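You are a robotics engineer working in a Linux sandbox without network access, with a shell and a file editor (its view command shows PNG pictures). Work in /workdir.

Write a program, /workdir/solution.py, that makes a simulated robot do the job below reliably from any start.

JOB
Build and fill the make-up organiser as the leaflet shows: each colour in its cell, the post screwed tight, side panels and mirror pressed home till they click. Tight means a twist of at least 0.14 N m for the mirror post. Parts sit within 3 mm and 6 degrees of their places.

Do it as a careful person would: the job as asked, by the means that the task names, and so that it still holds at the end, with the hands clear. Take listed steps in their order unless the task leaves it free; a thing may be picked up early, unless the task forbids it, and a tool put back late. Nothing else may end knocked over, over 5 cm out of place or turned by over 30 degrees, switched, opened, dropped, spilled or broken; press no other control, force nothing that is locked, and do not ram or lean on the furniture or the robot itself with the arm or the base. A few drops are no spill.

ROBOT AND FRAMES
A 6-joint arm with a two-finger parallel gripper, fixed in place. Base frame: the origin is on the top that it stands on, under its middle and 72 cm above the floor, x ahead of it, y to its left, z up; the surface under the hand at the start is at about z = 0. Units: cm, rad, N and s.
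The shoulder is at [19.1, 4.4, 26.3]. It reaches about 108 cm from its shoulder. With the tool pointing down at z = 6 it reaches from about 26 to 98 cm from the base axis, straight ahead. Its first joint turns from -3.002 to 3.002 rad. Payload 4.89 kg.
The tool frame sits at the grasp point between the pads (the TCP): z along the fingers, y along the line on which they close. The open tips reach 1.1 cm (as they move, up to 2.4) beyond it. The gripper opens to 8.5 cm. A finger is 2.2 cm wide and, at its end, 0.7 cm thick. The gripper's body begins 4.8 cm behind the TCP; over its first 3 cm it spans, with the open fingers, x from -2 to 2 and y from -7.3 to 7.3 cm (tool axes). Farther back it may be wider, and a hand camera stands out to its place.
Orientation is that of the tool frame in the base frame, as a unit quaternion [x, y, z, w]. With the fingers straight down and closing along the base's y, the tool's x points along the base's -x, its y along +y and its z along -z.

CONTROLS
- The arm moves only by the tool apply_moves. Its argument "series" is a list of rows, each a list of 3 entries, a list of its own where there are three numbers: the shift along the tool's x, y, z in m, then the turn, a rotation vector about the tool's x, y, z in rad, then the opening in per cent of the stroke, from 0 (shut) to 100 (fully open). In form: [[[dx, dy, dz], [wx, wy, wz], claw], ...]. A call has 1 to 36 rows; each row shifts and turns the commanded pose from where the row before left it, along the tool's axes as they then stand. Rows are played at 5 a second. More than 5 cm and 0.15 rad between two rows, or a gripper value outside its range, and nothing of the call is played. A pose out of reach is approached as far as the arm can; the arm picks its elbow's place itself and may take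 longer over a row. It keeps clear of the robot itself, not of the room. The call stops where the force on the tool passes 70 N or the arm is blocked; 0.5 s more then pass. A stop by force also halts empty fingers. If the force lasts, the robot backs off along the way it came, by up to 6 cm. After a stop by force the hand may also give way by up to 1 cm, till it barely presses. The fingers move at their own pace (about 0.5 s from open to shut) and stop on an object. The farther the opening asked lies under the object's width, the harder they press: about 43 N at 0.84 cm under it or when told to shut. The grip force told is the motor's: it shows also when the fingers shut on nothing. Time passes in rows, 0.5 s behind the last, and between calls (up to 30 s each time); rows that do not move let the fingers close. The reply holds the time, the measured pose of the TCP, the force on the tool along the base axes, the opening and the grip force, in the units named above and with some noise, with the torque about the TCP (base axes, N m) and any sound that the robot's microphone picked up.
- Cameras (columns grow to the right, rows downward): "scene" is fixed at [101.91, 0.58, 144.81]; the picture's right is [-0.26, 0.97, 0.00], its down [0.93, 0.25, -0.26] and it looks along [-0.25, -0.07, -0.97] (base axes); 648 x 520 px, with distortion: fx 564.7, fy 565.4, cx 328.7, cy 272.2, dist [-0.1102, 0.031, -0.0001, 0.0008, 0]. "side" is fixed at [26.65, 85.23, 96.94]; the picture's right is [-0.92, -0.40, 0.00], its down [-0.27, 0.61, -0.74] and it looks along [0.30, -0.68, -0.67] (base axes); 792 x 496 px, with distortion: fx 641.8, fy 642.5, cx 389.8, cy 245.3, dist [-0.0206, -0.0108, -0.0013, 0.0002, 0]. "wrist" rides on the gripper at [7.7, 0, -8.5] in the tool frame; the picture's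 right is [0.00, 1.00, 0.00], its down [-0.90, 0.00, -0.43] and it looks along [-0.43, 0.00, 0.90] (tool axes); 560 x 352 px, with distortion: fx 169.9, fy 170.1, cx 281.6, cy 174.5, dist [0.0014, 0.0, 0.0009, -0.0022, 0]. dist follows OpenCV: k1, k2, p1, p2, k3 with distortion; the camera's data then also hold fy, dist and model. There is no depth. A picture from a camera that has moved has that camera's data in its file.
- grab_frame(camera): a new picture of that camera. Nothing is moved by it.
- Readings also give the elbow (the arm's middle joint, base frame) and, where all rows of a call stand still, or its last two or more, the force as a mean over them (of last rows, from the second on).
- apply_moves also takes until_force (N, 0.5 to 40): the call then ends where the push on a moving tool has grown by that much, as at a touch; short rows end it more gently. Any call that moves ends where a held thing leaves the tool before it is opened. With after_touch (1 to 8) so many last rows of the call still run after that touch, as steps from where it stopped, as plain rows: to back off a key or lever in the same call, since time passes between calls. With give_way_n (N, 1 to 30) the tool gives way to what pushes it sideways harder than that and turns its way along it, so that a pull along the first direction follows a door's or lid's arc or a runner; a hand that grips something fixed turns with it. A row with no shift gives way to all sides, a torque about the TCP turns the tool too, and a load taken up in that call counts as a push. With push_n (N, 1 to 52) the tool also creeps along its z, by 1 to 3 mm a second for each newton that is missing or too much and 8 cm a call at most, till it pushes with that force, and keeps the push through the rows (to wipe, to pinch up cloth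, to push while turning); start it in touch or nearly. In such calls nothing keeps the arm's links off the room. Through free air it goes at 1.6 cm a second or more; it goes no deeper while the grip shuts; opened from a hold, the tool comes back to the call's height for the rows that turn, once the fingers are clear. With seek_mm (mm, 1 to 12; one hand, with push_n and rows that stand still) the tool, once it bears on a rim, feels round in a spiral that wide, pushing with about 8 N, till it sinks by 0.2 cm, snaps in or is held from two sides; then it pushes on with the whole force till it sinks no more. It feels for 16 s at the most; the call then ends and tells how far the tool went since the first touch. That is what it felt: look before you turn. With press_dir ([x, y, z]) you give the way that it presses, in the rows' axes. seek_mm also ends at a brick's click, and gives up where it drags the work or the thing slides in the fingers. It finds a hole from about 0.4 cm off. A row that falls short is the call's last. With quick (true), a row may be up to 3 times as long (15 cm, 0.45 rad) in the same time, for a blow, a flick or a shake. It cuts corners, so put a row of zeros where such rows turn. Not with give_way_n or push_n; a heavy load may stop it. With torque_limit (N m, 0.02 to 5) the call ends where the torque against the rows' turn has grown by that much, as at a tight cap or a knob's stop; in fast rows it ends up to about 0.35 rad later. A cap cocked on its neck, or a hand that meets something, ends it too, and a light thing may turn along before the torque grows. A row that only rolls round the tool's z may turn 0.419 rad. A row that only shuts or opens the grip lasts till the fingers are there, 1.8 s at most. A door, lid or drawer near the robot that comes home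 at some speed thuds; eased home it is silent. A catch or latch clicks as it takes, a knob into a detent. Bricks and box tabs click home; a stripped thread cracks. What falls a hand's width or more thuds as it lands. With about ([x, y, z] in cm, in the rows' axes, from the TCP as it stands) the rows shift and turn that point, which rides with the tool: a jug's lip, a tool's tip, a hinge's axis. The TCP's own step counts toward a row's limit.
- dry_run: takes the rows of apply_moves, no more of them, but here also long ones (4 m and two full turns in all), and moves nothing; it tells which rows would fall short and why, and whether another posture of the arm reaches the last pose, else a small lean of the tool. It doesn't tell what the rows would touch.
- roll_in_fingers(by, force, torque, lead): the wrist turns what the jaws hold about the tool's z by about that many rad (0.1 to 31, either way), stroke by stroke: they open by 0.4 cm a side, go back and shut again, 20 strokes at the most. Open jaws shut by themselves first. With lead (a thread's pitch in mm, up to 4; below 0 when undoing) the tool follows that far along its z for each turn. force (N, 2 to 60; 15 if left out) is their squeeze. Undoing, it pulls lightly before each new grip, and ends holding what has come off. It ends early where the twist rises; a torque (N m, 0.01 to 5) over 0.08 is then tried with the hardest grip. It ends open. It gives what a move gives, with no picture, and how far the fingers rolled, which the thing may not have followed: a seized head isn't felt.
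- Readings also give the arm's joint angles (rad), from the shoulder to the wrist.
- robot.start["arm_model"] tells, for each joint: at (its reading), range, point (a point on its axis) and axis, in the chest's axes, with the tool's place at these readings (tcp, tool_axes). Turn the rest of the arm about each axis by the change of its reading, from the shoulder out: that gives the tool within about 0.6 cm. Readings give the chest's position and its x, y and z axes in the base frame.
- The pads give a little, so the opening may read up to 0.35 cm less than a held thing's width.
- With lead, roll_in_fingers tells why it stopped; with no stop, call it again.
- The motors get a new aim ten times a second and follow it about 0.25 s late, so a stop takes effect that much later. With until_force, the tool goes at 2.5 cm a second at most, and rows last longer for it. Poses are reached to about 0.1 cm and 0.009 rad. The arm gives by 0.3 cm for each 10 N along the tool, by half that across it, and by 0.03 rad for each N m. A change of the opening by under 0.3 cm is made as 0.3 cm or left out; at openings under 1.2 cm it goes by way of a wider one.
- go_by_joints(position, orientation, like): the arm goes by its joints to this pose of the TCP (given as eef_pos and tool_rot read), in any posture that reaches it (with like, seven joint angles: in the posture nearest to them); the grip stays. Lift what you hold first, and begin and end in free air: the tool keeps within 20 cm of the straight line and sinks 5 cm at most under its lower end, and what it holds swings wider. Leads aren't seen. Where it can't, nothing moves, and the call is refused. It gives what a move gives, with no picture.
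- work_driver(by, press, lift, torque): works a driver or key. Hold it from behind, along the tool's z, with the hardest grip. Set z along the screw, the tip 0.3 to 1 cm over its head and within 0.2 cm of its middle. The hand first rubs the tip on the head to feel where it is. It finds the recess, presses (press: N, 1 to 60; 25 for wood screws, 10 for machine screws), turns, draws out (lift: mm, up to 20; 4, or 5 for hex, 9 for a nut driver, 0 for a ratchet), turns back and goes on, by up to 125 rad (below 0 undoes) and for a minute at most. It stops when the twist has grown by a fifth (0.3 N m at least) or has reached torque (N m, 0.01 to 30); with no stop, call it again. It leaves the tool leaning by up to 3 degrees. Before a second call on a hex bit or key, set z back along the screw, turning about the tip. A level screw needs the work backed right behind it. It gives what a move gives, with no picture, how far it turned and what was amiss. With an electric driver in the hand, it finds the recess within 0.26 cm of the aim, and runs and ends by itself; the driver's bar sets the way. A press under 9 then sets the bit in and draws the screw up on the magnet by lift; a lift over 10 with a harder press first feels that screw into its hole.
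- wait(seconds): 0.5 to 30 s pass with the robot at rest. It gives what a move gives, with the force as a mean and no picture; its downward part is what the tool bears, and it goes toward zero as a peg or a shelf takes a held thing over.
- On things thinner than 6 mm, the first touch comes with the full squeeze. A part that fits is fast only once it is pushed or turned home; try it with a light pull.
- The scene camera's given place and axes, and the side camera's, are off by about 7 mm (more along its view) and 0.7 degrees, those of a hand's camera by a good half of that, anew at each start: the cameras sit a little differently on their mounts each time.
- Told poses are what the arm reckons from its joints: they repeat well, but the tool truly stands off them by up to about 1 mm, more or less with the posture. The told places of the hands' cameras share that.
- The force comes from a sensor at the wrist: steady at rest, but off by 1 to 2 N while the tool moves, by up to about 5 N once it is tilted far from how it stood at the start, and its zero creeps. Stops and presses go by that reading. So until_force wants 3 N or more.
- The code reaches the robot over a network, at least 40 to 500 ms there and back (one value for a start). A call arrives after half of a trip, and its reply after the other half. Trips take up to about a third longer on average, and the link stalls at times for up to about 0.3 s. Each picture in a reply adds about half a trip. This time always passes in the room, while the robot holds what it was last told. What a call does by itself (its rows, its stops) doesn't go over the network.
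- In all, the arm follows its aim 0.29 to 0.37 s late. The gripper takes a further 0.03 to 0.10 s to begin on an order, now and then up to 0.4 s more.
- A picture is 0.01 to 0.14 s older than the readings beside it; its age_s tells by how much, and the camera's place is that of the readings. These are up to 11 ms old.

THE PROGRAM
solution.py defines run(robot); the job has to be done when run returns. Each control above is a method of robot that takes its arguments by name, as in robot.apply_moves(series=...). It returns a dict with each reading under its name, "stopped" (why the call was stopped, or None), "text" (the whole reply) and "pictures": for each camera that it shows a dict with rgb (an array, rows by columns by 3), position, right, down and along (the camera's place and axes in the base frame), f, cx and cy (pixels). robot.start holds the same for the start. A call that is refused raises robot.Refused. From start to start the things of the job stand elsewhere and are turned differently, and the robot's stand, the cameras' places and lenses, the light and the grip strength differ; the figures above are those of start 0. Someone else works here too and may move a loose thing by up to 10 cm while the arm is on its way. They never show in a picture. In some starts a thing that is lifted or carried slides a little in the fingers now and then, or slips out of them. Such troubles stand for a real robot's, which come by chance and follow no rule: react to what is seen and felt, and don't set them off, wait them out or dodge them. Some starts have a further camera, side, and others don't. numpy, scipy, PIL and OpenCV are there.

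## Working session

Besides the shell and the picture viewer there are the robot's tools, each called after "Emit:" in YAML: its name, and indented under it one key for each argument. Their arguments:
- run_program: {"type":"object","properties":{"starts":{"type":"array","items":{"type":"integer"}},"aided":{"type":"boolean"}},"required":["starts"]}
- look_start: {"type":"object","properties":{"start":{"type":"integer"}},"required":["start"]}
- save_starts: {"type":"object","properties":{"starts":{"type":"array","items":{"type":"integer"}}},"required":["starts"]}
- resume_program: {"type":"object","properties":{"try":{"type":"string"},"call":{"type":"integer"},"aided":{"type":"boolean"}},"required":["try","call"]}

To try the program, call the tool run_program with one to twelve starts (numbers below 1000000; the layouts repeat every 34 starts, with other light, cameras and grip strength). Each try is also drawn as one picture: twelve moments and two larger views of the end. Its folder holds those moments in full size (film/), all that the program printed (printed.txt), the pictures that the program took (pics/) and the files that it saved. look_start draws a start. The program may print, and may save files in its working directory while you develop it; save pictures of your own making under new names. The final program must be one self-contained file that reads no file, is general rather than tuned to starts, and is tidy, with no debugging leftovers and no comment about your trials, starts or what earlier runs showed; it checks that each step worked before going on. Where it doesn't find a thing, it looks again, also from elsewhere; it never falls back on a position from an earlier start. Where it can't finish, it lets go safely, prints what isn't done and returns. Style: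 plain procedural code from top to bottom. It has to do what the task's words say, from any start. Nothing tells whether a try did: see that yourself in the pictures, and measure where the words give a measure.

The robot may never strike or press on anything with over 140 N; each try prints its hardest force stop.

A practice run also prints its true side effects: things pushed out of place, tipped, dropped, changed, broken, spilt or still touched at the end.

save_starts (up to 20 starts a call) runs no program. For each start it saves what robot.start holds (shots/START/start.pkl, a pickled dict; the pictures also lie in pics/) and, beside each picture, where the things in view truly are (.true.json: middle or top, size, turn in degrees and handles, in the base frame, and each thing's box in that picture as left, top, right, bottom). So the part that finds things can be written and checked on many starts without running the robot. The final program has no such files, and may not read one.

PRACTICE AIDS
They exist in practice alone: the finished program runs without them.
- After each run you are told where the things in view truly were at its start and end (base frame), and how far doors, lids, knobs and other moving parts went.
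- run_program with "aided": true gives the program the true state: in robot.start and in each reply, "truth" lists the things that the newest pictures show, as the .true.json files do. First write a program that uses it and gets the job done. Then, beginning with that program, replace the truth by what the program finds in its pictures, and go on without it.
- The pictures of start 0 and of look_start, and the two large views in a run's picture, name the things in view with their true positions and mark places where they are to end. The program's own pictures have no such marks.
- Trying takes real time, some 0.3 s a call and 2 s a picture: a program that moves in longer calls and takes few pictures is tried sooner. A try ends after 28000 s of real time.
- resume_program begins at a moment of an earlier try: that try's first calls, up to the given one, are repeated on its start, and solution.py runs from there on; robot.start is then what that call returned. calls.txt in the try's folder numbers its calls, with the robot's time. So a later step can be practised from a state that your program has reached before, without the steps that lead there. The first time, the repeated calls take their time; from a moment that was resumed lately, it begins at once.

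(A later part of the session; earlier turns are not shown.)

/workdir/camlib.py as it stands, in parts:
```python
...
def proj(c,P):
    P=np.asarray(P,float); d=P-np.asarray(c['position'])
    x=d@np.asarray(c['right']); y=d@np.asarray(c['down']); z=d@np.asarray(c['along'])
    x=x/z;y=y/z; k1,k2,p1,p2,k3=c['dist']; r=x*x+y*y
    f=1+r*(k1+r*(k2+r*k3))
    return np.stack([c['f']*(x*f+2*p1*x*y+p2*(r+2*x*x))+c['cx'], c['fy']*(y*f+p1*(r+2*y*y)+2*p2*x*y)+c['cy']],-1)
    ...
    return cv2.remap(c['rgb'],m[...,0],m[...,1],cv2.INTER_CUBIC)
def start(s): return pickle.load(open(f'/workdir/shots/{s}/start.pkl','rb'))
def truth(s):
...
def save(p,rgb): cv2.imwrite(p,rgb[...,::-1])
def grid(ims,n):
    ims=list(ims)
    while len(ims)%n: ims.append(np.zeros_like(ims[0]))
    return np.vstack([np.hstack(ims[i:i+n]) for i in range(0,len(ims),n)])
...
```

```bash
cd /workdir; cat > dev/vis.py <<'E'
import numpy as np, cv2
from scipy.spatial.transform import Rotation
from scipy.ndimage import map_coordinates
X,Y,Z=np.eye(3)
def frame(place=(0,0,0), turn=(0,0,0)):
    pose=np.eye(4); pose[:3,:3]=Rotation.from_rotvec(np.array(turn,float)).as_matrix(); pose[:3,3]=place; return pose
inv=np.linalg.inv
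def apply(pose,pts): return np.asarray(pts,float)@pose[:3,:3].T+pose[:3,3]
def unit(v): return v/(np.linalg.norm(v,axis=-1,keepdims=True)+1e-12)
def box(middle,size,hole=False):
    return dict(pose=frame(middle),half=np.array(size,float)/2,round=False,hole=hole)
def rod(middle,width,length,hole=False,turn=(0,0,0)):
    return dict(pose=frame(middle,turn),half=np.array([width,width,length],float)/2,round=True,hole=hole)
def depth_in(s,pts):
    q=np.abs((pts-s['pose'][:3,3])@s['pose'][:3,:3])
    if s['round']: return np.minimum(s['half'][0]-np.hypot(q[...,0],q[...,1]),s['half'][2]-q[...,2])
    return (s['half']-q).min(-1)
def solid(shapes,pts):
    full=np.zeros(pts.shape[:-1],bool)
    for s in shapes: full[depth_in(s,pts)>0]=not s['hole']
    return full
def first_hit(shapes,origin,dirs):
    near,far=[],[]
    for s in shapes:
        o=(origin-s['pose'][:3,3])@s['pose'][:3,:3]; d=dirs@s['pose'][:3,:3]+1e-12
        a,b=(-s['half']-o)/d,(s['half']-o)/d
        lo,hi=np.minimum(a,b),np.maximum(a,b)
        if s['round']:
            dd=d[:,0]**2+d[:,1]**2; mid=-(d[:,:2]@o[:2])/dd
            gap=mid**2-(o[:2]@o[:2]-s['half'][0]**2)/dd
            root=np.sign(gap)*np.sqrt(np.abs(gap))
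            lo[:,:2]=(mid-root)[:,None]; hi[:,:2]=(mid+root)[:,None]
        near.append(lo.max(1)); far.append(hi.min(1))
    near,far=np.array(near),np.array(far)
    t=np.where(np.array([s['hole'] for s in shapes])[:,None],far,near)+1e-3
    full=np.zeros(t.shape,bool)
    for s,a,b in zip(shapes,near,far): full[(t>a)&(t<b)]=not s['hole']
    return np.where(full&(t>0),t,np.inf).min(0)
def creases(shapes,step=.25):
    out=[]
    for k,s in enumerate(shapes):
        h=s['half']; parts=[]
        if s['round']:
            a=np.linspace(0,2*np.pi,max(16,int(2*np.pi*h[0]/step)),endpoint=False)
            r=np.stack([np.cos(a),np.sin(a),0*a],1)
            for e in(-1,1): parts.append((r*h[0]+e*h[2]*Z,r,0*r+e*Z,f'{k}z{e:+d}'))
        else:
            for i in range(3):
                j,l=(i+1)%3,(i+2)%3; n=max(2,int(2*h[i]/step)); t=((np.arange(n)+.5)/n*2-1)*h[i]*min(1,1-.05/h[i]) ; E=np.eye(3)
                for a in(-1,1):
                    for b in(-1,1):
                        p=t[:,None]*E[i]+a*h[j]*E[j]+b*h[l]*E[l]
                        parts.append((p,0*p+a*E[j],0*p+b*E[l],f'{k}{"xyz"[j]}{a:+d}{"xyz"[l]}{b:+d}'))
        R=s['pose'][:3,:3]
        for p,n1,n2,tag in parts:
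            p,n1,n2=apply(s['pose'],p),n1@R.T,n2@R.T
            cnt=sum(solid(shapes,p+.02*(a*n1+b*n2)).astype(int) for a in(-1,1) for b in(-1,1))
            ok=cnt==1
            out.append((p[ok],n1[ok],n2[ok],np.array([tag]*ok.sum())))
    return [np.concatenate([o[i] for o in out]) for i in range(4)]
def contours(shapes,eye,step=.25):
    out=[]
    for k,s in enumerate(shapes):
        if s['round'] and not s['hole']:
            h=s['half']; o=apply(inv(s['pose']),eye); d=np.hypot(o[0],o[1])
            if d<1.2*h[0]: continue
            n=max(2,int(2*h[2]/step)); t=((np.arange(n)+.5)/n*2-1)*h[2]
            for e in(-1,1):
                a=np.arctan2(o[1],o[0])+e*np.arccos(h[0]/d); r=np.array([np.cos(a),np.sin(a),0])
                p=apply(s['pose'],r*h[0]+t[:,None]*Z); R=s['pose'][:3,:3]
                n1=0*p+R@r; n2=0*p+R@np.cross(Z,r)
                ok=solid(shapes,p-.02*n1)&~solid(shapes,p+.02*n1)
                out.append((p[ok],n1[ok],n2[ok],np.array([f'{k}side']*ok.sum())))
    return out
def model(shapes): return dict(shapes=shapes,edges=creases(shapes))
def make_view(pic):
    pose=np.eye(4); pose[:3]=np.stack([pic['right'],pic['down'],pic['along'],pic['position']],1)
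    pose[:3,:3]=Rotation.from_matrix(pose[:3,:3]).as_matrix()
    v=dict(pic); v['told']=pose; v['pose']=pose
    v['soft']=cv2.GaussianBlur(pic['rgb'].astype(np.float32),(0,0),.6)
    v['dark']=cv2.dilate((cv2.GaussianBlur(pic['rgb'],(0,0),1).max(2)<38).astype(np.uint8),np.ones((9,9),np.uint8))>0
    return v
def project(v,pts,pose=None):
    pose=v['pose'] if pose is None else pose
    q=(pts-pose[:3,3])@pose[:3,:3]; z=np.maximum(q[...,2],.1); x,y=q[...,0]/z,q[...,1]/z
    k1,k2,p1,p2,k3=v['dist']; r=np.minimum(x*x+y*y,6); g=1+r*(k1+r*(k2+r*k3))
    return np.stack([v['f']*(x*g+2*p1*x*y+p2*(r+2*x*x))+v['cx'],v['fy']*(y*g+p1*(r+2*y*y)+2*p2*x*y)+v['cy']],-1)
def seen_edges(v,m,pose):
    eye=apply(inv(pose),v['pose'][:3,3])
    parts=[m['edges']]+contours(m['shapes'],eye)
    p,n1,n2,tag=[np.concatenate([o[i] for o in parts]) for i in range(4)]
    d=np.linalg.norm(p-eye,axis=1)
    ok=first_hit(m['shapes'],eye,(p-eye)/d[:,None])>d-.15-.6*np.char.endswith(tag,'side')
    uv=project(v,apply(pose,p)); H,W=v['rgb'].shape[:2]
    ok&=(uv[:,0]>6)&(uv[:,0]<W-7)&(uv[:,1]>6)&(uv[:,1]<H-7)
    p,n1,n2,tag,uv=p[ok],n1[ok],n2[ok],tag[ok],uv[ok]
    t=project(v,apply(pose,p+.05*np.cross(n1,n2)))-uv
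    ok=~(v['dark'][uv[:,1].astype(int),uv[:,0].astype(int)]&(uv[:,1]>195))&(np.linalg.norm(t,axis=1)>.1)
    t=unit(t); n=np.stack([-t[:,1],t[:,0]],1)
    return p[ok],n1[ok],n2[ok],tag[ok],uv[ok],n[ok]
def find_steps(v,uv,n,reach):
    s=np.arange(-reach-1,reach+1.01,.5)
    q=(uv[:,None]+s[:,None]*n[:,None]).astype(np.float32); t=np.stack([n[:,1],-n[:,0]],1)[:,None].astype(np.float32)
    c=sum(cv2.remap(v['soft'],*(q+k*t).transpose(2,0,1),cv2.INTER_CUBIC) for k in(-1,0,1))/3
    g=np.linalg.norm(c[:,2:]-c[:,:-2],axis=2); lvl=c[:,1:-1].mean(2); s=s[1:-1]
    peak=(g[:,1:-1]>=g[:,:-2])&(g[:,1:-1]>g[:,2:])
    i=(peak*g[:,1:-1]*np.exp(-.5*(s[1:-1]/reach*1.3)**2)).argmax(1)+1; r=np.arange(len(uv))
    a,b,d=g[r,i-1],g[r,i],g[r,i+1]
    off=s[i]+.25*np.clip((a-d)/np.minimum(a-2*b+d,-1e-6),-2,2)
    w=np.clip((b/(lvl[r,i]+30)-.04)/.12,0,1)*peak[r,i-1]
    return off,w
def fit(views,objs,reaches,cal=None,free=None):
    """objs: list of [model,pose,sigma6]; cal: 6-vector camera correction to be fitted too"""
    for reach in reaches:
        obs=[]
        for v in views:
            for k,o in enumerate(objs):
                p,n1,n2,tag,uv,n=seen_edges(v,o[0],o[1])
                if len(p)<5: continue
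                off,w=find_steps(v,uv,n,reach); obs.append((v,k,p,n,uv+off[:,None]*n,w,n1,n2,tag))
        for it in range(4):
            N=6*len(objs)+6; A=np.zeros((N,N)); b=np.zeros(N); allr=[]
            for v,k,p,n,goal,w,*_ in obs:
                P=objs[k][1]; r=((goal-project(v,apply(P,p)))*n).sum(1); J=np.zeros((len(p),N))
                for i in range(6):
                    e=np.zeros(6); e[i]=1e-4; D=frame(e[:3],e[3:])
                    J[:,6*k+i]=(r-((goal-project(v,apply(P@D,p)))*n).sum(1))/1e-4
                    if cal is not None: J[:,N-6+i]=(r-((goal-project(v,apply(P,p),v['pose']@D))*n).sum(1))/1e-4
                ww=w/(1+(r/max(.35,reach/4))**2)**2; A+=J.T@(J*ww[:,None]); b+=J.T@(r*ww); allr.append(r[w>.5])
            sig=np.concatenate([o[2] for o in objs]+[[1,1,1,.1,.1,.1]]); x=np.linalg.solve(A+np.diag(1/sig**2),b)
            for k,o in enumerate(objs): o[1]=o[1]@frame(x[6*k:6*k+3],x[6*k+3:6*k+6])
            if cal is not None:
                cal[:]=cal@frame(x[-6:-3],x[-3:])
                for v in views: v['pose']=v['told']@cal
    return obs,np.median(np.abs(np.concatenate(allr)))
def edge_report(obs,objs,k,minw=8):
    acc={}
    for v,kk,p,n,goal,w,n1,n2,tag in obs:
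        if kk!=k: continue
        P=objs[k][1]; uv=project(v,apply(P,p)); r=((goal-uv)*n).sum(1)
        J=np.stack([((project(v,apply(P,p+1e-3*a))-uv)*n).sum(1)/1e-3 for a in(n1,n2)],1)
        for t in set(tag): m=tag==t; acc.setdefault(t,[]).append((J[m],r[m],w[m]))
    for t in sorted(acc,key=lambda t:(int(''.join(c for c in t[:2] if c.isdigit())),t)):
        J,r,w=[np.concatenate([a[i] for a in acc[t]]) for i in range(3)]; x=np.zeros(2)
        for s in(2,1,.5,.5,.5):
            ww=w/(1+((r-J@x)/s)**2)**2; A=J.T@(J*ww[:,None])+np.eye(2)*3; x=np.linalg.solve(A,J.T@(r*ww))
        if ww.sum()>minw: print(f'{t:12s} d1 {x[0]:+.3f} d2 {x[1]:+.3f}  w {ww.sum():.0f}/{len(r)} sd',np.round(.5*np.sqrt(np.diag(inv(A))),3))
def draw(v,objs,s=3,crop=None,gain=1.25):
    im=cv2.resize(np.clip(v['rgb']*float(gain),0,255).astype(np.uint8),None,fx=s,fy=s,interpolation=cv2.INTER_CUBIC); allp=[]
    for o in objs:
        uv=seen_edges(v,o[0],o[1])[4]; allp.append(uv)
        for q in (uv+.5)*s-.5: cv2.circle(im,(int(round(q[0])),int(round(q[1]))),1,(0,255,255),-1)
    if crop:
        c=(project(v,objs[0][1][:3,3]+objs[0][1][:3,2]*objs[0][0].get('mid',0))*s).astype(int)
        im=cv2.copyMakeBorder(im,crop,crop,crop,crop,0); c=np.clip(c,0,[im.shape[1]-2*crop,im.shape[0]-2*crop]); im=im[c[1]+crop//2:c[1]+crop//2+crop,c[0]+crop//2:c[0]+crop//2+crop]
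    return im
E
cat > dev/geo1.py <<'E'
import sys; sys.path[:0]=['/workdir','/workdir/dev']
from vis import *
from camlib import pickle,save,grid
np.set_printoptions(suppress=True,precision=3,linewidth=160)
P=pickle.load(open('/workdir/runs/006_start9/pics.pkl','rb'))
V=[make_view(p) for p in P]
tx,ty=-8.15,-1.8
base=model([box((0,0,.6),(29.6,13.4,1.2)),box((tx,ty,2.4),(12.4,8.6,2.4)),box((tx,ty,2.4),(11,7.2,2.4),True),
 box((tx,ty,2.4),(11.7,.5,2.4),True),box((tx-1.9,ty,2.4),(.5,7.9,2.4),True),box((tx+1.9,ty,2.4),(.5,7.9,2.4),True),
 box((.1,-2.6,.8),(.7,5.9,.8),True),box((6.6,-2.6,.8),(.7,5.9,.8),True),box((3.35,.65,1.7),(5.1,.5,1)),
 rod((11.6,-2.6,1.45),5.9,.5),rod((11.6,-2.6,1.45),5.2,.5,True),rod((tx,4.6,1.7),.55,1)])
objs=[[base,frame((60.1,-13.4,0),(0,0,np.radians(135))),np.array([1,1,1,.1,.1,.1])]]
cal=np.eye(4)
use=V[:15]+V[18:23]
obs,med=fit(use,objs,[8,6,4,3,2,2,2],cal)
print(med,objs[0][1],cal[:3,3],Rotation.from_matrix(cal[:3,:3]).as_rotvec())
edge_report(obs,objs,0)
for v in use:
    o=[[base,objs[0][1].copy(),objs[0][2]]]; fit([v],o,[2,2]); D=inv(objs[0][1])@o[0][1]
    c=apply(inv(objs[0][1]),v['pose'][:3,3]); c[2]=1.2
    print(apply(D,c)-c,Rotation.from_matrix(D[:3,:3]).as_rotvec())
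save('/tmp/a.png',grid([draw(V[i],objs,2) for i in(0,3,6,18)],2)[::1])
pickle.dump((cal,objs[0][1]),open('/tmp/cal9.pkl','wb'))
E
time python3 dev/geo1.py
```

```text
0.46913884870938044 [[ -0.707  -0.707   0.014  60.066]
 [  0.707  -0.707   0.011 -13.372]
 [  0.002   0.018   1.      0.138]
 [  0.      0.      0.      1.   ]] [0.03  0.272 0.067] [-0.002 -0.004  0.005]
0y+1z+1      d1 +0.092 d2 -0.125  w 1037/1450 sd [0.003 0.006]
0y+1z-1      d1 +0.083 d2 -1.155  w 85/159 sd [0.016 0.178]
0y-1z+1      d1 -0.045 d2 +0.145  w 863/1148 sd [0.002 0.005]
0y-1z-1      d1 -0.106 d2 +0.231  w 141/236 sd [0.006 0.057]
0z+1x+1      d1 +0.035 d2 -0.059  w 229/622 sd [0.009 0.006]
0z+1x-1      d1 +0.037 d2 +0.047  w 111/181 sd [0.011 0.008]
1x+1y+1      d1 -0.022 d2 -0.039  w 41/99 sd [0.011 0.009]
1x+1y-1      d1 -0.023 d2 -0.014  w 37/81 sd [0.012 0.012]
1x-1y+1      d1 -0.048 d2 +0.002  w 12/27 sd [0.075 0.022]
1y+1z+1      d1 +0.003 d2 -0.171  w 351/682 sd [0.002 0.008]
1y-1z+1      d1 -0.001 d2 +0.001  w 536/635 sd [0.002 0.006]
1z+1x+1      d1 -0.054 d2 -0.008  w 200/512 sd [0.006 0.003]
1z+1x-1      d1 -0.003 d2 -0.022  w 172/381 sd [0.008 0.005]
2y+1z+1      d1 +0.020 d2 -0.155  w 369/601 sd [0.002 0.009]
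2y-1z+1      d1 +0.010 d2 -0.007  w 383/539 sd [0.003 0.007]
2z+1x+1      d1 -0.067 d2 +0.019  w 228/418 sd [0.005 0.002]
2z+1x-1      d1 -0.030 d2 -0.009  w 152/306 sd [0.008 0.005]
3y+1z+1      d1 +0.014 d2 -0.065  w 20/27 sd [0.008 0.04 ]
3y-1z+1      d1 -0.009 d2 -0.067  w 17/27 sd [0.009 0.034]
3z+1x+1      d1 -0.061 d2 +0.008  w 18/30 sd [0.019 0.008]
3z+1x-1      d1 -0.010 d2 -0.014  w 15/24 sd [0.027 0.019]
4y+1z+1      d1 +0.018 d2 -0.148  w 19/26 sd [0.01  0.035]
4y-1z+1      d1 +0.006 d2 -0.001  w 14/24 sd [0.013 0.032]
4z+1x+1      d1 +0.015 d2 +0.019  w 12/25 sd [0.027 0.014]
4z+1x-1      d1 -0.003 d2 -0.001  w 9/25 sd [0.027 0.017]
5y+1z+1      d1 +0.036 d2 -0.180  w 19/27 sd [0.009 0.034]
5y-1z+1      d1 +0.018 d2 -0.036  w 23/30 sd [0.011 0.028]
5z+1x+1      d1 +0.001 d2 +0.002  w 13/29 sd [0.025 0.01 ]
5z+1x-1      d1 -0.018 d2 +0.010  w 14/26 sd [0.024 0.011]
6y+1z+1      d1 +0.084 d2 +0.005  w 18/31 sd [0.01  0.037]
6y-1z+1      d1 -0.026 d2 +0.111  w 24/29 sd [0.012 0.038]
6z+1x+1      d1 +0.122 d2 +0.070  w 221/348 sd [0.008 0.003]
6z+1x-1      d1 +0.147 d2 -0.041  w 194/325 sd [0.008 0.003]
7y+1z+1      d1 +0.066 d2 +0.030  w 17/33 sd [0.011 0.044]
7y-1z+1      d1 -0.039 d2 +0.120  w 24/35 sd [0.012 0.036]
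7z+1x+1      d1 +0.109 d2 -0.048  w 237/393 sd [0.007 0.003]
7z+1x-1      d1 +0.175 d2 +0.076  w 226/414 sd [0.007 0.003]
8x+1y+1      d1 -0.031 d2 -0.103  w 13/32 sd [0.018 0.014]
8x+1y-1      d1 +0.080 d2 +0.056  w 20/48 sd [0.014 0.011]
8x-1y+1      d1 -0.018 d2 -0.132  w 18/40 sd [0.024 0.009]
8x-1y-1      d1 +0.029 d2 +0.113  w 20/56 sd [0.02  0.009]
8y+1z+1      d1 -0.127 d2 +0.212  w 233/348 sd [0.003 0.012]
8y-1z+1      d1 +0.095 d2 +0.177  w 227/348 sd [0.003 0.014]
8z+1x-1      d1 +0.189 d2 -0.015  w 13/32 sd [0.035 0.016]
9side        d1 -0.049 d2 -0.000  w 9/56 sd [0.014 0.289]
9z+1         d1 -0.024 d2 +0.028  w 200/1153 sd [0.003 0.006]
10z+1        d1 -0.001 d2 -0.104  w 227/1014 sd [0.003 0.005]
11side       d1 -0.029 d2 -0.000  w 36/85 sd [0.007 0.289]
11z+1        d1 +0.013 d2 +0.127  w 54/192 sd [0.006 0.013]
[-0.013 -0.007 -0.035] [ 0.009  0.    -0.001]
[-0.035  0.074 -0.008] [ 0.012 -0.004 -0.001]
[-0.006 -0.002 -0.042] [ 0.005  0.002 -0.001]
[-0.064 -0.021 -0.058] [ 0.005  0.002 -0.   ]
[ 0.039  0.046 -0.093] [0.004 0.002 0.002]
[0.07  0.006 0.022] [-0.005 -0.     0.004]
[0.013 0.002 0.064] [ 0.002  0.    -0.001]
[-0.004 -0.006 -0.093] [-0.012 -0.005  0.003]
[ 0.011 -0.008 -0.007] [-0.013  0.005  0.001]
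[ 0.024 -0.001 -0.037] [-0.01  -0.002  0.002]
[-0.02   0.006 -0.017] [-0.01  -0.006  0.004]
[-0.021  0.002 -0.124] [-0.013 -0.001 -0.   ]
[0.009 0.01  0.063] [ 0.011 -0.001 -0.002]
[ 0.016 -0.038  0.085] [ 0.011 -0.006 -0.004]
[-0.067 -0.037  0.019] [ 0.011 -0.003 -0.002]
[0.029 0.005 0.041] [ 0.012  0.001 -0.003]
[0.003 0.009 0.058] [-0.001  0.003 -0.001]
[-0.068  0.051  0.08 ] [-0.017  0.006 -0.001]
[-0.109  0.029 -0.127] [-0.024  0.006 -0.002]
[-0.07   0.041  0.118] [-0.02   0.008 -0.002]
real	0m2.731s
user	0m2.511s
sys	0m0.246s
```

```bash
cd /workdir; cat > dev/shapefit.py <<'E'
import sys; sys.path[:0]=['/workdir','/workdir/dev']
from vis import *
from camlib import pickle,save,grid
import re
np.set_printoptions(suppress=True,precision=3,linewidth=160)
def shapefit(views,fn,par,poses,sig,reaches,cal=None,fixed=(),others=()):
    names=[k for k in par if k not in fixed]
    for reach in reaches:
        m=model(fn(**par)); obs=[]
        for v in views:
            for j,P in enumerate(poses):
                p,n1,n2,tag,uv,n=seen_edges(v,m,P)
                eye=v['pose'][:3,3]
                ok=np.ones(len(p),bool)
                for om,oP in list(others)+[(m,Q) for i,Q in enumerate(poses) if i!=j]:
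                    q=apply(inv(oP)@P,p); e=apply(inv(oP),eye); d=np.linalg.norm(q-e,axis=1)
                    if len(q): ok&=first_hit(om['shapes'],e,(q-e)/d[:,None])>d-.1
                p,tag,uv,n=p[ok],tag[ok],uv[ok],n[ok]
                if len(p)<5: continue
                ks=np.array([int(re.match(r'\d+',t).group()) for t in tag]); loc=np.zeros_like(p)
                for k in set(ks): s=m['shapes'][k]; loc[ks==k]=apply(inv(s['pose']),p[ks==k])/s['half']
                off,w=find_steps(v,uv,n,reach); obs.append((v,j,ks,loc,n,uv+off[:,None]*n,w))
        def pts(sh,ks,loc):
            H=np.array([s['half'] for s in sh])[ks]; T=np.array([s['pose'] for s in sh])[ks]
            return np.einsum('nij,nj->ni',T[:,:3,:3],loc*H)+T[:,:3,3]
        for it in range(3):
            sh=fn(**par); shs=[fn(**{**par,k:par[k]+1e-4}) for k in names]; K=len(names)
            N=K+6*len(poses)+6; A=np.zeros((N,N)); b=np.zeros(N); allr=[]
            for v,j,ks,loc,n,goal,w in obs:
                P=poses[j]; p=pts(sh,ks,loc); res=lambda q,c=None:((goal-project(v,q,c))*n).sum(1)
                r=res(apply(P,p)); J=np.zeros((len(p),N))
                for i in range(K): J[:,i]=(r-res(apply(P,pts(shs[i],ks,loc))))/1e-4
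                for i in range(6):
                    e=np.zeros(6); e[i]=1e-4; D=frame(e[:3],e[3:])
                    J[:,K+6*j+i]=(r-res(apply(P@D,p)))/1e-4
                    if cal is not None: J[:,N-6+i]=(r-res(apply(P,p),v['pose']@D))/1e-4
                ww=w/(1+(r/max(.35,reach/4))**2)**2; A+=J.T@(J*ww[:,None]); b+=J.T@(r*ww); allr.append(r[w>.5])
            s=np.concatenate([[.2]*K]+[sig]*len(poses)+[[1,1,1,.1,.1,.1]]); A+=np.diag(1/s**2); x=np.linalg.solve(A,b)
            for i,k in enumerate(names): par[k]+=x[i]
            for j in range(len(poses)): poses[j]=poses[j]@frame(x[K+6*j:K+6*j+3],x[K+6*j+3:K+6*j+6])
            if cal is not None:
                cal[:]=cal@frame(x[-6:-3],x[-3:])
                for v in views: v['pose']=v['told']@cal
    sd=.5*np.sqrt(np.diag(inv(A)))
    print('median',np.median(np.abs(np.concatenate(allr))).round(3),' '.join(f'{k}={par[k]:.3f}({sd[i]:.3f})' for i,k in enumerate(names)))
    for P in poses: print('  pose',P[:3,3],Rotation.from_matrix(P[:3,:3]).as_euler('ZYX',degrees=True))
    return model(fn(**par))
E
cat > dev/geo1.py <<'E'
from shapefit import *
P=pickle.load(open('/workdir/runs/006_start9/pics.pkl','rb'))
V=[make_view(p) for p in P]
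def fn(L,Wd,h,tx,ty,ox,oy,H,ix,iy,sl,sw,ss,sp,s1,s2,sv,slw,sll,sd,bx,by,bl,bw,bh,rx,ry,ro,ri,rh,px,py,pw,ph):
    m,t=(h+H)/2,H-h
    return [box((0,0,h/2),(L,Wd,h)),box((tx,ty,m),(ox,oy,t)),box((tx,ty,m),(ix,iy,t),True),
 box((tx,ty,m),(sl,sw,t),True),box((tx-sp,ty,m),(sw,ss,t),True),box((tx+sp,ty,m),(sw,ss,t),True),
 box((s1,sv,h-sd/2),(slw,sll,sd),True),box((s2,sv,h-sd/2),(slw,sll,sd),True),box((bx,by,h+bh/2),(bl,bw,bh)),
 rod((rx,ry,h+rh/2),ro,rh),rod((rx,ry,h+rh/2),ri,rh,True),rod((px,py,h+ph/2),pw,ph)]
par=dict(L=29.6,Wd=13.4,h=1.4,tx=-8.15,ty=-1.8,ox=12.4,oy=8.6,H=3.6,ix=11,iy=7.2,sl=11.7,sw=.5,ss=7.9,sp=1.9,s1=.1,s2=6.6,sv=-2.6,slw=.7,sll=5.9,sd=.8,bx=3.35,by=.55,bl=5.1,bw=.5,bh=1.,rx=11.6,ry=-2.6,ro=5.8,ri=5.2,rh=.4,px=-8.15,py=4.6,pw=.5,ph=1.)
poses=[frame((60.1,-13.4,0),(0,0,np.radians(135)))]
cal=np.eye(4)
use=V[:15]+V[18:23]
base=shapefit(use,fn,par,poses,[1,1,1,.1,.1,.1],[8,6,4,3,2,2,2,2],cal,fixed=['H','sd'])
print(cal[:3,3],Rotation.from_matrix(cal[:3,:3]).as_rotvec())
objs=[[base,poses[0],np.array([1,1,1,.1,.1,.1])]]
for v in use:
    o=[[base,objs[0][1].copy(),objs[0][2]]]; fit([v],o,[2,2]); D=inv(objs[0][1])@o[0][1]
    c=apply(inv(objs[0][1]),v['pose'][:3,3]); c[2]=1.2
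    print(apply(D,c)-c,Rotation.from_matrix(D[:3,:3]).as_rotvec())
save('/tmp/a.png',grid([draw(V[i],objs,3)[:750,200:1500] for i in(0,3)],1))
pickle.dump((cal,objs[0][1]),open('/tmp/cal9.pkl','wb'))
E
cd dev; time python3 geo1.py
```

```text
median 0.2 L=29.593(0.006) Wd=13.384(0.003) h=1.389(0.004) tx=-8.096(0.004) ty=-1.899(0.002) ox=12.383(0.004) oy=8.579(0.003) ix=11.015(0.004) iy=7.212(0.003) sl=11.711(0.013) sw=0.508(0.007) ss=7.907(0.008) sp=1.901(0.005) s1=0.214(0.004) s2=6.605(0.004) sv=-2.597(0.005) slw=0.715(0.003) sll=5.924(0.009) bx=3.419(0.007) by=0.456(0.002) bl=5.111(0.011) bw=0.472(0.003) bh=1.140(0.007) rx=11.226(0.100) ry=-2.568(0.100) ro=5.258(0.100) ri=5.231(0.100) rh=0.615(0.100) px=-8.089(0.006) py=4.586(0.006) pw=0.570(0.007) ph=1.123(0.012)
  pose [ 60.085 -13.443  -0.019] [134.99    0.004  -0.075]
[0.026 0.201 0.117] [-0.005 -0.004  0.006]
[-0.01  -0.003 -0.001] [ 0.  0. -0.]
[-0.037  0.029 -0.004] [-0.    -0.004 -0.   ]
[-0.011  0.016  0.004] [-0.001  0.     0.   ]
[-0.019 -0.001 -0.018] [-0.001  0.001  0.001]
[ 0.02  -0.011  0.023] [-0.  0.  0.]
[ 0.027 -0.008 -0.015] [ 0.    -0.001  0.   ]
[-0.007 -0.012  0.026] [-0.001  0.    -0.   ]
[-0.     0.004 -0.014] [ 0.001 -0.001  0.   ]
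[0.009 0.012 0.02 ] [-0.001 -0.     0.001]
[ 0.015  0.007 -0.011] [ 0.001 -0.001  0.001]
[ 0.025 -0.001 -0.008] [ 0.001 -0.    -0.   ]
[-0.042 -0.007  0.002] [-0.002 -0.001  0.001]
[-0.005  0.011  0.021] [-0.    -0.    -0.001]
[-0.015 -0.004  0.009] [-0.    -0.002 -0.001]
[-0.006  0.009  0.006] [-0.001  0.002  0.   ]
[ 0.022 -0.006 -0.007] [-0.    -0.001 -0.   ]
[ 0.013 -0.003 -0.008] [ 0.    -0.001 -0.001]
[-0.016 -0.006 -0.02 ] [ 0.    -0.001 -0.001]
[-0.041 -0.023 -0.003] [-0.002  0.     0.   ]
[ 0.017 -0.026  0.005] [ 0.001  0.003 -0.001]
real	0m4.652s
user	0m7.352s
sys	0m0.183s
```

View /tmp/a.png

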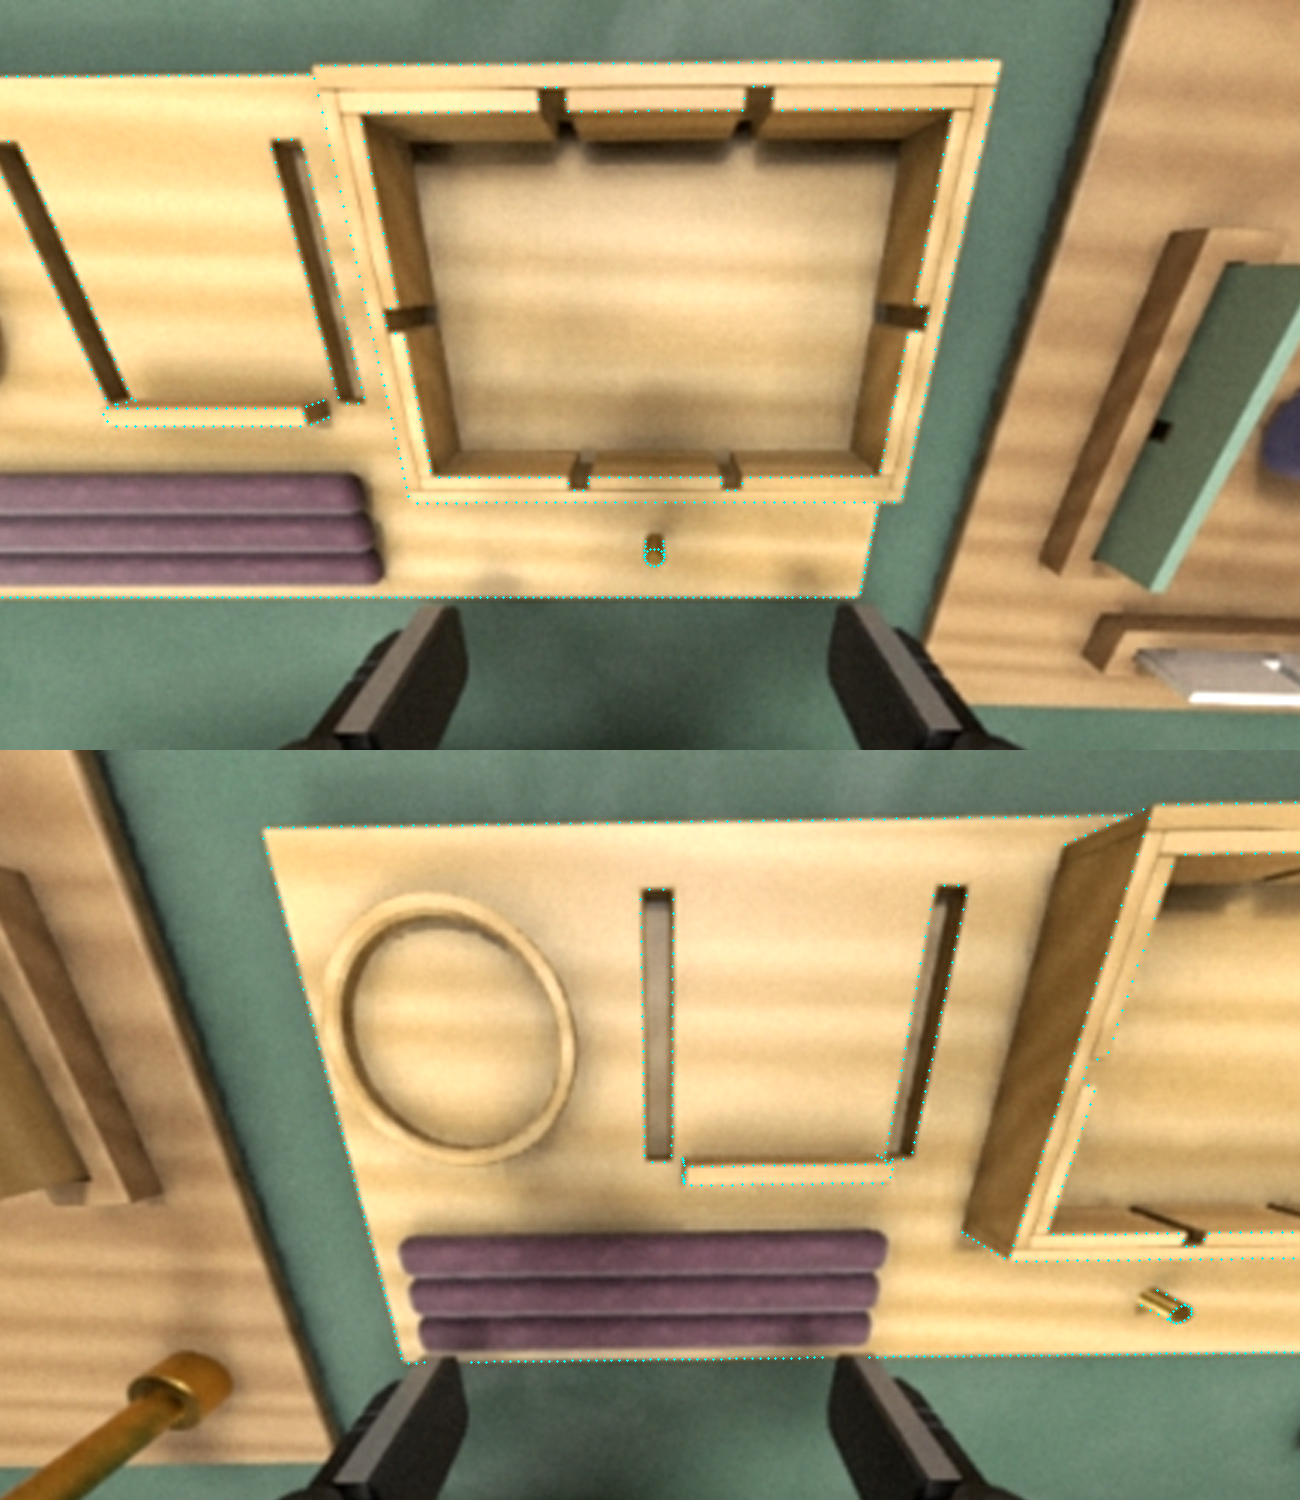

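```bash
cd /workdir/dev; cat > geo2.py <<'E'
from shapefit import *
P=pickle.load(open('/workdir/runs/006_start9/pics.pkl','rb'))+pickle.load(open('/workdir/runs/004_start9/pics.pkl','rb'))
V=[make_view(p) for p in P]
cal,B=pickle.load(open('/tmp/cal9.pkl','rb'))
for v in V: v['pose']=v['told']@cal
FL=[1,1,1e-4,1e-5,1e-5,.1]; FR=[1,1,1e-4,1e-5,1e-5,1e-5]; NO=[1e-5]*6
def near(pose,d=24):
    out=[]
    for v in V:
        uv=project(v,pose[:3,3]+[0,0,2])
        if np.linalg.norm(v['pose'][:3,3]-pose[:3,3])<d and 20<uv[0]<540 and 10<uv[1]<290 and (uv[1]<200 or 220<uv[0]<345): out.append(v)
    return out
ims=[]
def show(vs,m,pose,mid=1.5,n=3):
    m['mid']=mid
    vs=sorted(vs,key=lambda v:np.linalg.norm(v['pose'][:3,3]-pose[:3,3]))
    for v in (vs*3)[:2*n:2]: ims.append(draw(v,[[m,pose]],3,400))
yaw=lambda x,y,z,a:frame((x,y,z),(0,0,np.radians(a)))
print('ring')
par=dict(ro=5.9,ri=5.2,rh=.5); poses=[B@frame((11.55,-2.6,1.4))]; vs=near(poses[0],18)
m=shapefit(vs,lambda ro,ri,rh:[rod((0,0,rh/2),ro,rh),rod((0,0,rh/2),ri,rh,True),box((0,0,-.5),(9,9,1))],par,poses,FR,[2,2,2,1.5,1.5]); print(apply(inv(B),poses[0][:3,3])); show(vs,m,poses[0],n=1)
print('top')
par=dict(L=8.8,W=5.8,t=.8,sp=3.2,sw=.9,sl=2.7,ro=5,ri=4.4,rh=.6); poses=[yaw(52.3,13.3,1.7,114)]; vs=near(poses[0],26)
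m=shapefit(vs,lambda L,W,t,sp,sw,sl,ro,ri,rh:[box((0,0,t/2),(L,W,t)),box((-sp,0,t/2),(sw,sl,t),True),box((sp,0,t/2),(sw,sl,t),True),rod((0,0,t+rh/2),ro,rh),rod((0,0,t+rh/2),ri,rh,True)],par,poses,FL,[3,2,2,2,1.5,1.5]); show(vs,m,poses[0])
print('drawer')
par=dict(L=5.6,W=5.6,H=3.7,t=.25,kd=1.6,k0=3.6,k1=4.6,kz=1.85); poses=[yaw(40.3,23.5,.9,-70)@frame((0,.9,0))]; vs=near(poses[0],27)
m=shapefit(vs,lambda L,W,H,t,kd,k0,k1,kz:[box((0,0,H/2),(L,W,H)),box((0,0,H/2+.15),(L-2*t,W-2*t,H-.3),True),rod((0,-(k0+k1)/2,kz),kd,k1-k0,turn=(np.pi/2,0,0))],par,poses,FL,[5,4,3,2,2,2,1.5,1.5]); show(vs,m,poses[0])
print('side')
par=dict(t=.6,W=5.8,H=5.,tw=2.4,T=5.8); poses=[yaw(46.7,3.5,.9,135),yaw(43.1,7.1,.9,135)]; vs=near(poses[0],24)
m=shapefit(vs,lambda t,W,H,tw,T:[box((0,0,(H+1)/2),(t,W,H-1)),box((0,0,(H+T)/2),(t,tw,T-H)),box((0,0,.5),(t+.3,W+.3,1))],par,poses,FL,[3,2,2,2,1.5,1.5]); show(vs,m,poses[0],3)
print('cup')
par=dict(D=4.8,d=4.2,H=7.2); poses=[yaw(32.2,14.5,.9,0)]; vs=near(poses[0],30)
m=shapefit(vs,lambda D,d,H:[rod((0,0,H/2),D,H),rod((0,0,H/2+.2),d,H-.4,True)],par,poses,FR,[3,2,2,2,1.5,1.5]); show(vs,m,poses[0],4,1)
print('dish')
par=dict(D=4.0,d=3.3,H=1.6); poses=[yaw(39.1,11.1,.9,0)]; vs=near(poses[0],30)
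m=shapefit(vs,lambda D,d,H:[rod((0,0,H/2),D,H),rod((0,0,H/2+.2),d,H-.4,True)],par,poses,FR,[3,2,2,2,1.5,1.5]); show(vs,m,poses[0],1,1)
save('/tmp/a.png',grid(ims,4))
E
time python3 geo2.py
```

```text
ring
median 0.414 ro=5.690(0.006) ri=5.117(0.007) rh=0.575(0.009)
  pose [53.824 -3.495  1.384] [134.99    0.004  -0.075]
[11.461 -2.607  1.4  ]
top
median 0.155 L=8.768(0.009) W=5.745(0.006) t=0.771(0.009) sp=3.199(0.004) sw=0.747(0.008) sl=2.572(0.015) ro=4.737(0.008) ri=4.281(0.009) rh=0.521(0.018)
  pose [52.292 13.283  1.7  ] [114.028  -0.     -0.   ]
drawer
median 0.208 L=5.576(0.006) W=5.541(0.006) H=3.644(0.006) t=0.244(0.004) kd=1.448(0.014) k0=3.474(0.010) k1=4.483(0.014) kz=2.015(0.013)
  pose [41.092 23.747  0.9  ] [-70.121   0.      0.   ]
side
median 0.332 t=0.569(0.004) W=5.784(0.007) H=4.740(0.005) tw=2.399(0.018) T=5.723(0.009)
  pose [46.627  3.543  0.9  ] [135.056   0.     -0.   ]
  pose [43.08  7.07  0.9 ] [134.589  -0.     -0.   ]
cup
median 0.17 D=4.800(0.005) d=4.096(0.006) H=7.189(0.005)
  pose [32.134 14.496  0.9  ] [ 0. -0.  0.]
dish
median 0.136 D=3.960(0.006) d=3.243(0.007) H=1.878(0.008)
  pose [39.059 11.119  0.9  ] [-0.  0.  0.]
real	0m2.326s
user	0m2.183s
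sys	0m0.369s
```

View /tmp/a.png

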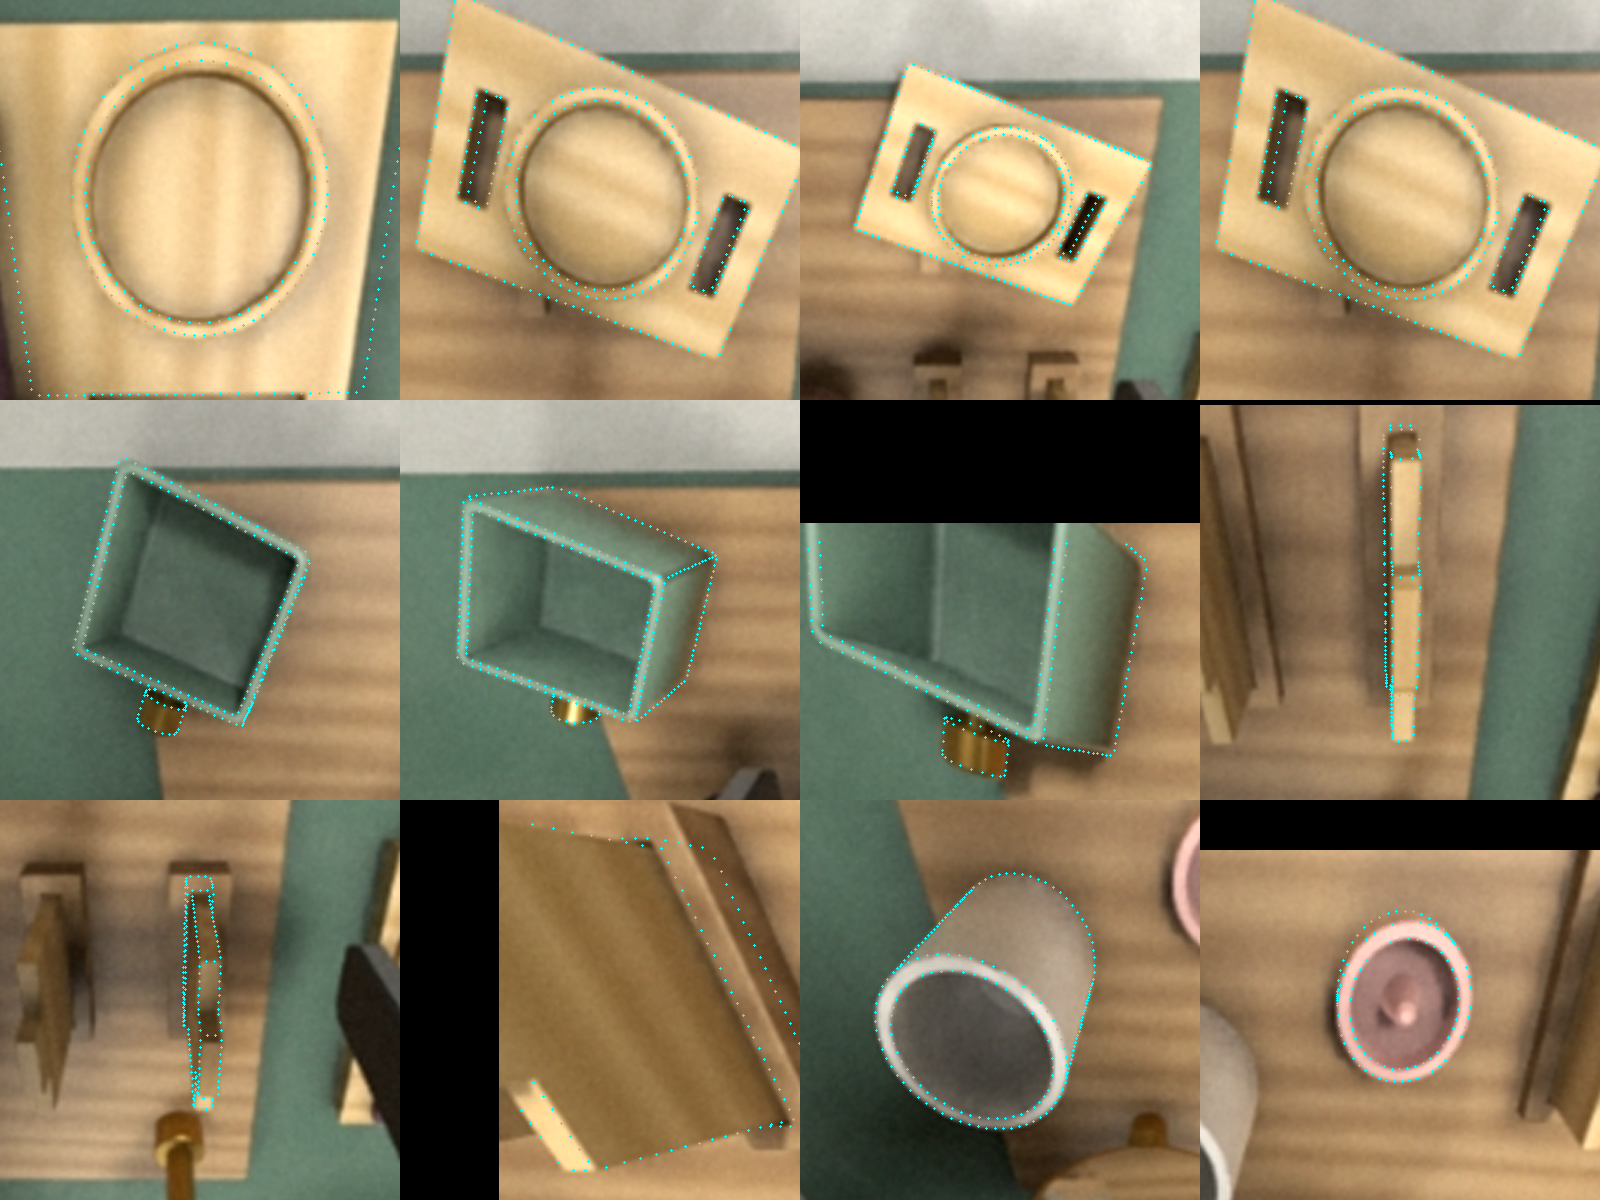

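```bash
cd /workdir/dev; sed -n '1,/^yaw=/p' geo2.py > geohead.py; cat geohead.py > geo3.py; cat >> geo3.py <<'E'
def tri(obs):
    A=np.zeros((3,3));b=np.zeros(3)
    for i,x,y in obs:
        v=V[i]; d=unit(v['pose'][:3,:3]@np.array([(x-v['cx'])/v['f'],(y-v['cy'])/v['fy'],1])); M=np.eye(3)-np.outer(d,d); A+=M; b+=M@v['pose'][:3,3]
    p=np.linalg.solve(A,b); print(p,apply(inv(B),p),[np.round(project(V[i],p)-[x,y],1) for i,x,y in obs]); return p
top=tri([(29,220+255/4,115+408/4),(24,190+252/4,(585-480)/4),(38+10,68/4,210+(936-480)/4)])
print('post')
par=dict(fd=1.7,fh=1.5,sd=.9,k0=9.5,k1=11.5,kd=2.2,pd=.55,H=top[2]-.9); poses=[yaw(top[0],top[1],.9,0)]; vs=near(poses[0]@frame((0,0,3)),32)+[V[48],V[50]]
m=shapefit(vs,lambda fd,fh,sd,k0,k1,kd,pd,H:[rod((0,0,fh/2),fd,fh),rod((0,0,(fh+k0)/2),sd,k0-fh),rod((0,0,(k0+k1)/2),kd,k1-k0),rod((0,0,(k1+H)/2),pd,H-k1)],par,poses,FR,[6,5,4,3,2,2,2,1.5,1.5]); m['mid']=7
print(apply(inv(B),poses[0][:3,3]))
for i in (29,30,48): ims.append(draw(V[i],[[m,poses[0]]],3,400))
print('mirror')
par=dict(sd=1.5,sh=1.8,D=8.5,cz=6.,t=.8,g=7.7); poses=[B@yaw(34,9,.9,0)]; vs=[V[i] for i in (23,24,26,28,29,30,38+17,38+16,21)]
m=shapefit(vs,lambda sd,sh,D,cz,t,g:[rod((0,0,sh/2),sd,sh),rod((0,0,cz),D,t,turn=(np.pi/2,0,0)),rod((0,-t/2+.02,cz),g,.06,True,turn=(np.pi/2,0,0))],par,poses,FL,[10,8,6,5,4,3,2,2,2,1.5,1.5]); m['mid']=5
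print(inv(B)@poses[0])
for i in (29,30,24): ims.append(draw(V[i],[[m,poses[0]]],3,400))
print('bottle')
par=dict(D=3.1,h=3.6,d2=2.6,h2=4.,c=1.6,H=7.); poses=[yaw(x,y,.9,0) for x,y in[(90.3,-26.2),(82.6,-37.7),(85.5,-19.9),(78.4,-33.3),(97.3,-33.8),(82.8,-25.5)]]; vs=[V[i] for i in (15,16,17,31,32,49,51,52)]
m=shapefit(vs,lambda D,h,d2,h2,c,H:[rod((0,0,h/2),D,h),rod((0,0,(h2+H)/2),c,H-h2)],par,poses,FR,[3,2,2,2,1.5,1.5]); m['mid']=3.5
for i,j in ((49,3),(32,4),(52,3)): ims.append(draw(V[i],[[m,poses[j]]],3,400))
print('long')
par=dict(L=11.6,t=.4,H=3.,sp=1.9,nw=.5,nd=1.5,hl=12.6,hw=1.5,hh=1.); poses=[yaw(75.1,-40.7,.9,133)]
m=shapefit(vs,lambda L,t,H,sp,nw,nd,hl,hw,hh:[box((0,0,hh/2),(hl,hw,hh)),box((0,0,H/2),(L,t,H)),box((sp,0,H-nd/2),(nw,t,nd),True),box((-sp,0,H-nd/2),(nw,t,nd),True)],par,poses,FL,[4,3,2,2,2,1.5,1.5]); m['mid']=2
for i in (16,52): ims.append(draw(V[i],[[m,poses[0]]],3,400))
print('short')
par=dict(L=7.8,t=.4,H=3.,nw=.5,nd=1.5,hl=9,hw=1.6,hh=1.); poses=[yaw(86.4,-41.7,.9,-137),yaw(74.7,-29.3,.9,-137)]
m=shapefit(vs,lambda L,t,H,nw,nd,hl,hw,hh:[box((0,0,H/2),(L,t,H)),box((0,0,nd/2),(nw,t,nd),True),box((0,0,hh/2),(hl,hw,hh))],par,poses,FL,[4,3,2,2,2,1.5,1.5]); m['mid']=2
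for i in (49,): ims.append(draw(V[i],[[m,poses[1]]],3,400))
save('/tmp/a.png',grid(ims,4))
E
time python3 geo3.py
```

```text
[39.207 -3.161 11.568] [22.031  7.481 11.598] [array([-0.1,  0.2]), array([-0.8,  0.4]), array([-3.6,  2.4])]
post
median 0.242 fd=2.131(0.009) fh=1.340(0.013) sd=1.145(0.007) k0=9.482(0.009) k1=11.522(0.019) kd=2.309(0.014) pd=0.550(0.100) H=10.668(0.100)
  pose [39.209 -3.152  0.9  ] [-0. -0.  0.]
[22.036  7.487  0.93 ]
mirror
median 0.597 sd=2.506(0.036) sh=1.802(0.029) D=7.693(0.100) cz=6.189(0.100) t=0.010(0.100) g=7.666(0.100)
  pose [29.584  5.033  0.868] [144.453   0.016  -0.073]
[[ 0.986 -0.164  0.    34.63 ]
 [ 0.164  0.986  0.     8.508]
 [-0.    -0.     1.     0.9  ]
 [ 0.     0.     0.     1.   ]]
bottle
median 0.329 D=2.978(0.003) h=3.335(0.007) d2=2.600(0.100) h2=3.759(0.009) c=1.516(0.003) H=6.938(0.005)
  pose [ 90.291 -26.25    0.9  ] [ 0.  0. -0.]
  pose [ 82.534 -37.715   0.9  ] [ 0.  0. -0.]
  pose [ 85.513 -19.897   0.9  ] [ 0. -0.  0.]
  pose [ 78.437 -33.361   0.9  ] [ 0. -0. -0.]
  pose [ 97.315 -33.828   0.9  ] [ 0.  0. -0.]
  pose [ 82.81  -25.476   0.9  ] [ 0. -0. -0.]
long
median 0.199 L=11.582(0.019) t=0.425(0.006) H=2.964(0.006) sp=1.913(0.006) nw=0.632(0.012) nd=1.539(0.021) hl=13.069(0.018) hw=1.837(0.008) hh=1.027(0.009)
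  pose [ 75.036 -40.675   0.9  ] [133.345   0.     -0.   ]
short
median 0.167 L=7.755(0.011) t=0.379(0.005) H=2.963(0.004) nw=0.544(0.021) nd=1.586(0.028) hl=9.271(0.010) hw=1.807(0.006) hh=1.015(0.007)
  pose [ 86.346 -41.696   0.9  ] [-136.635    0.       0.   ]
  pose [ 74.653 -29.351   0.9  ] [-136.58    0.      0.  ]
real	0m3.512s
user	0m3.354s
sys	0m0.369s
```

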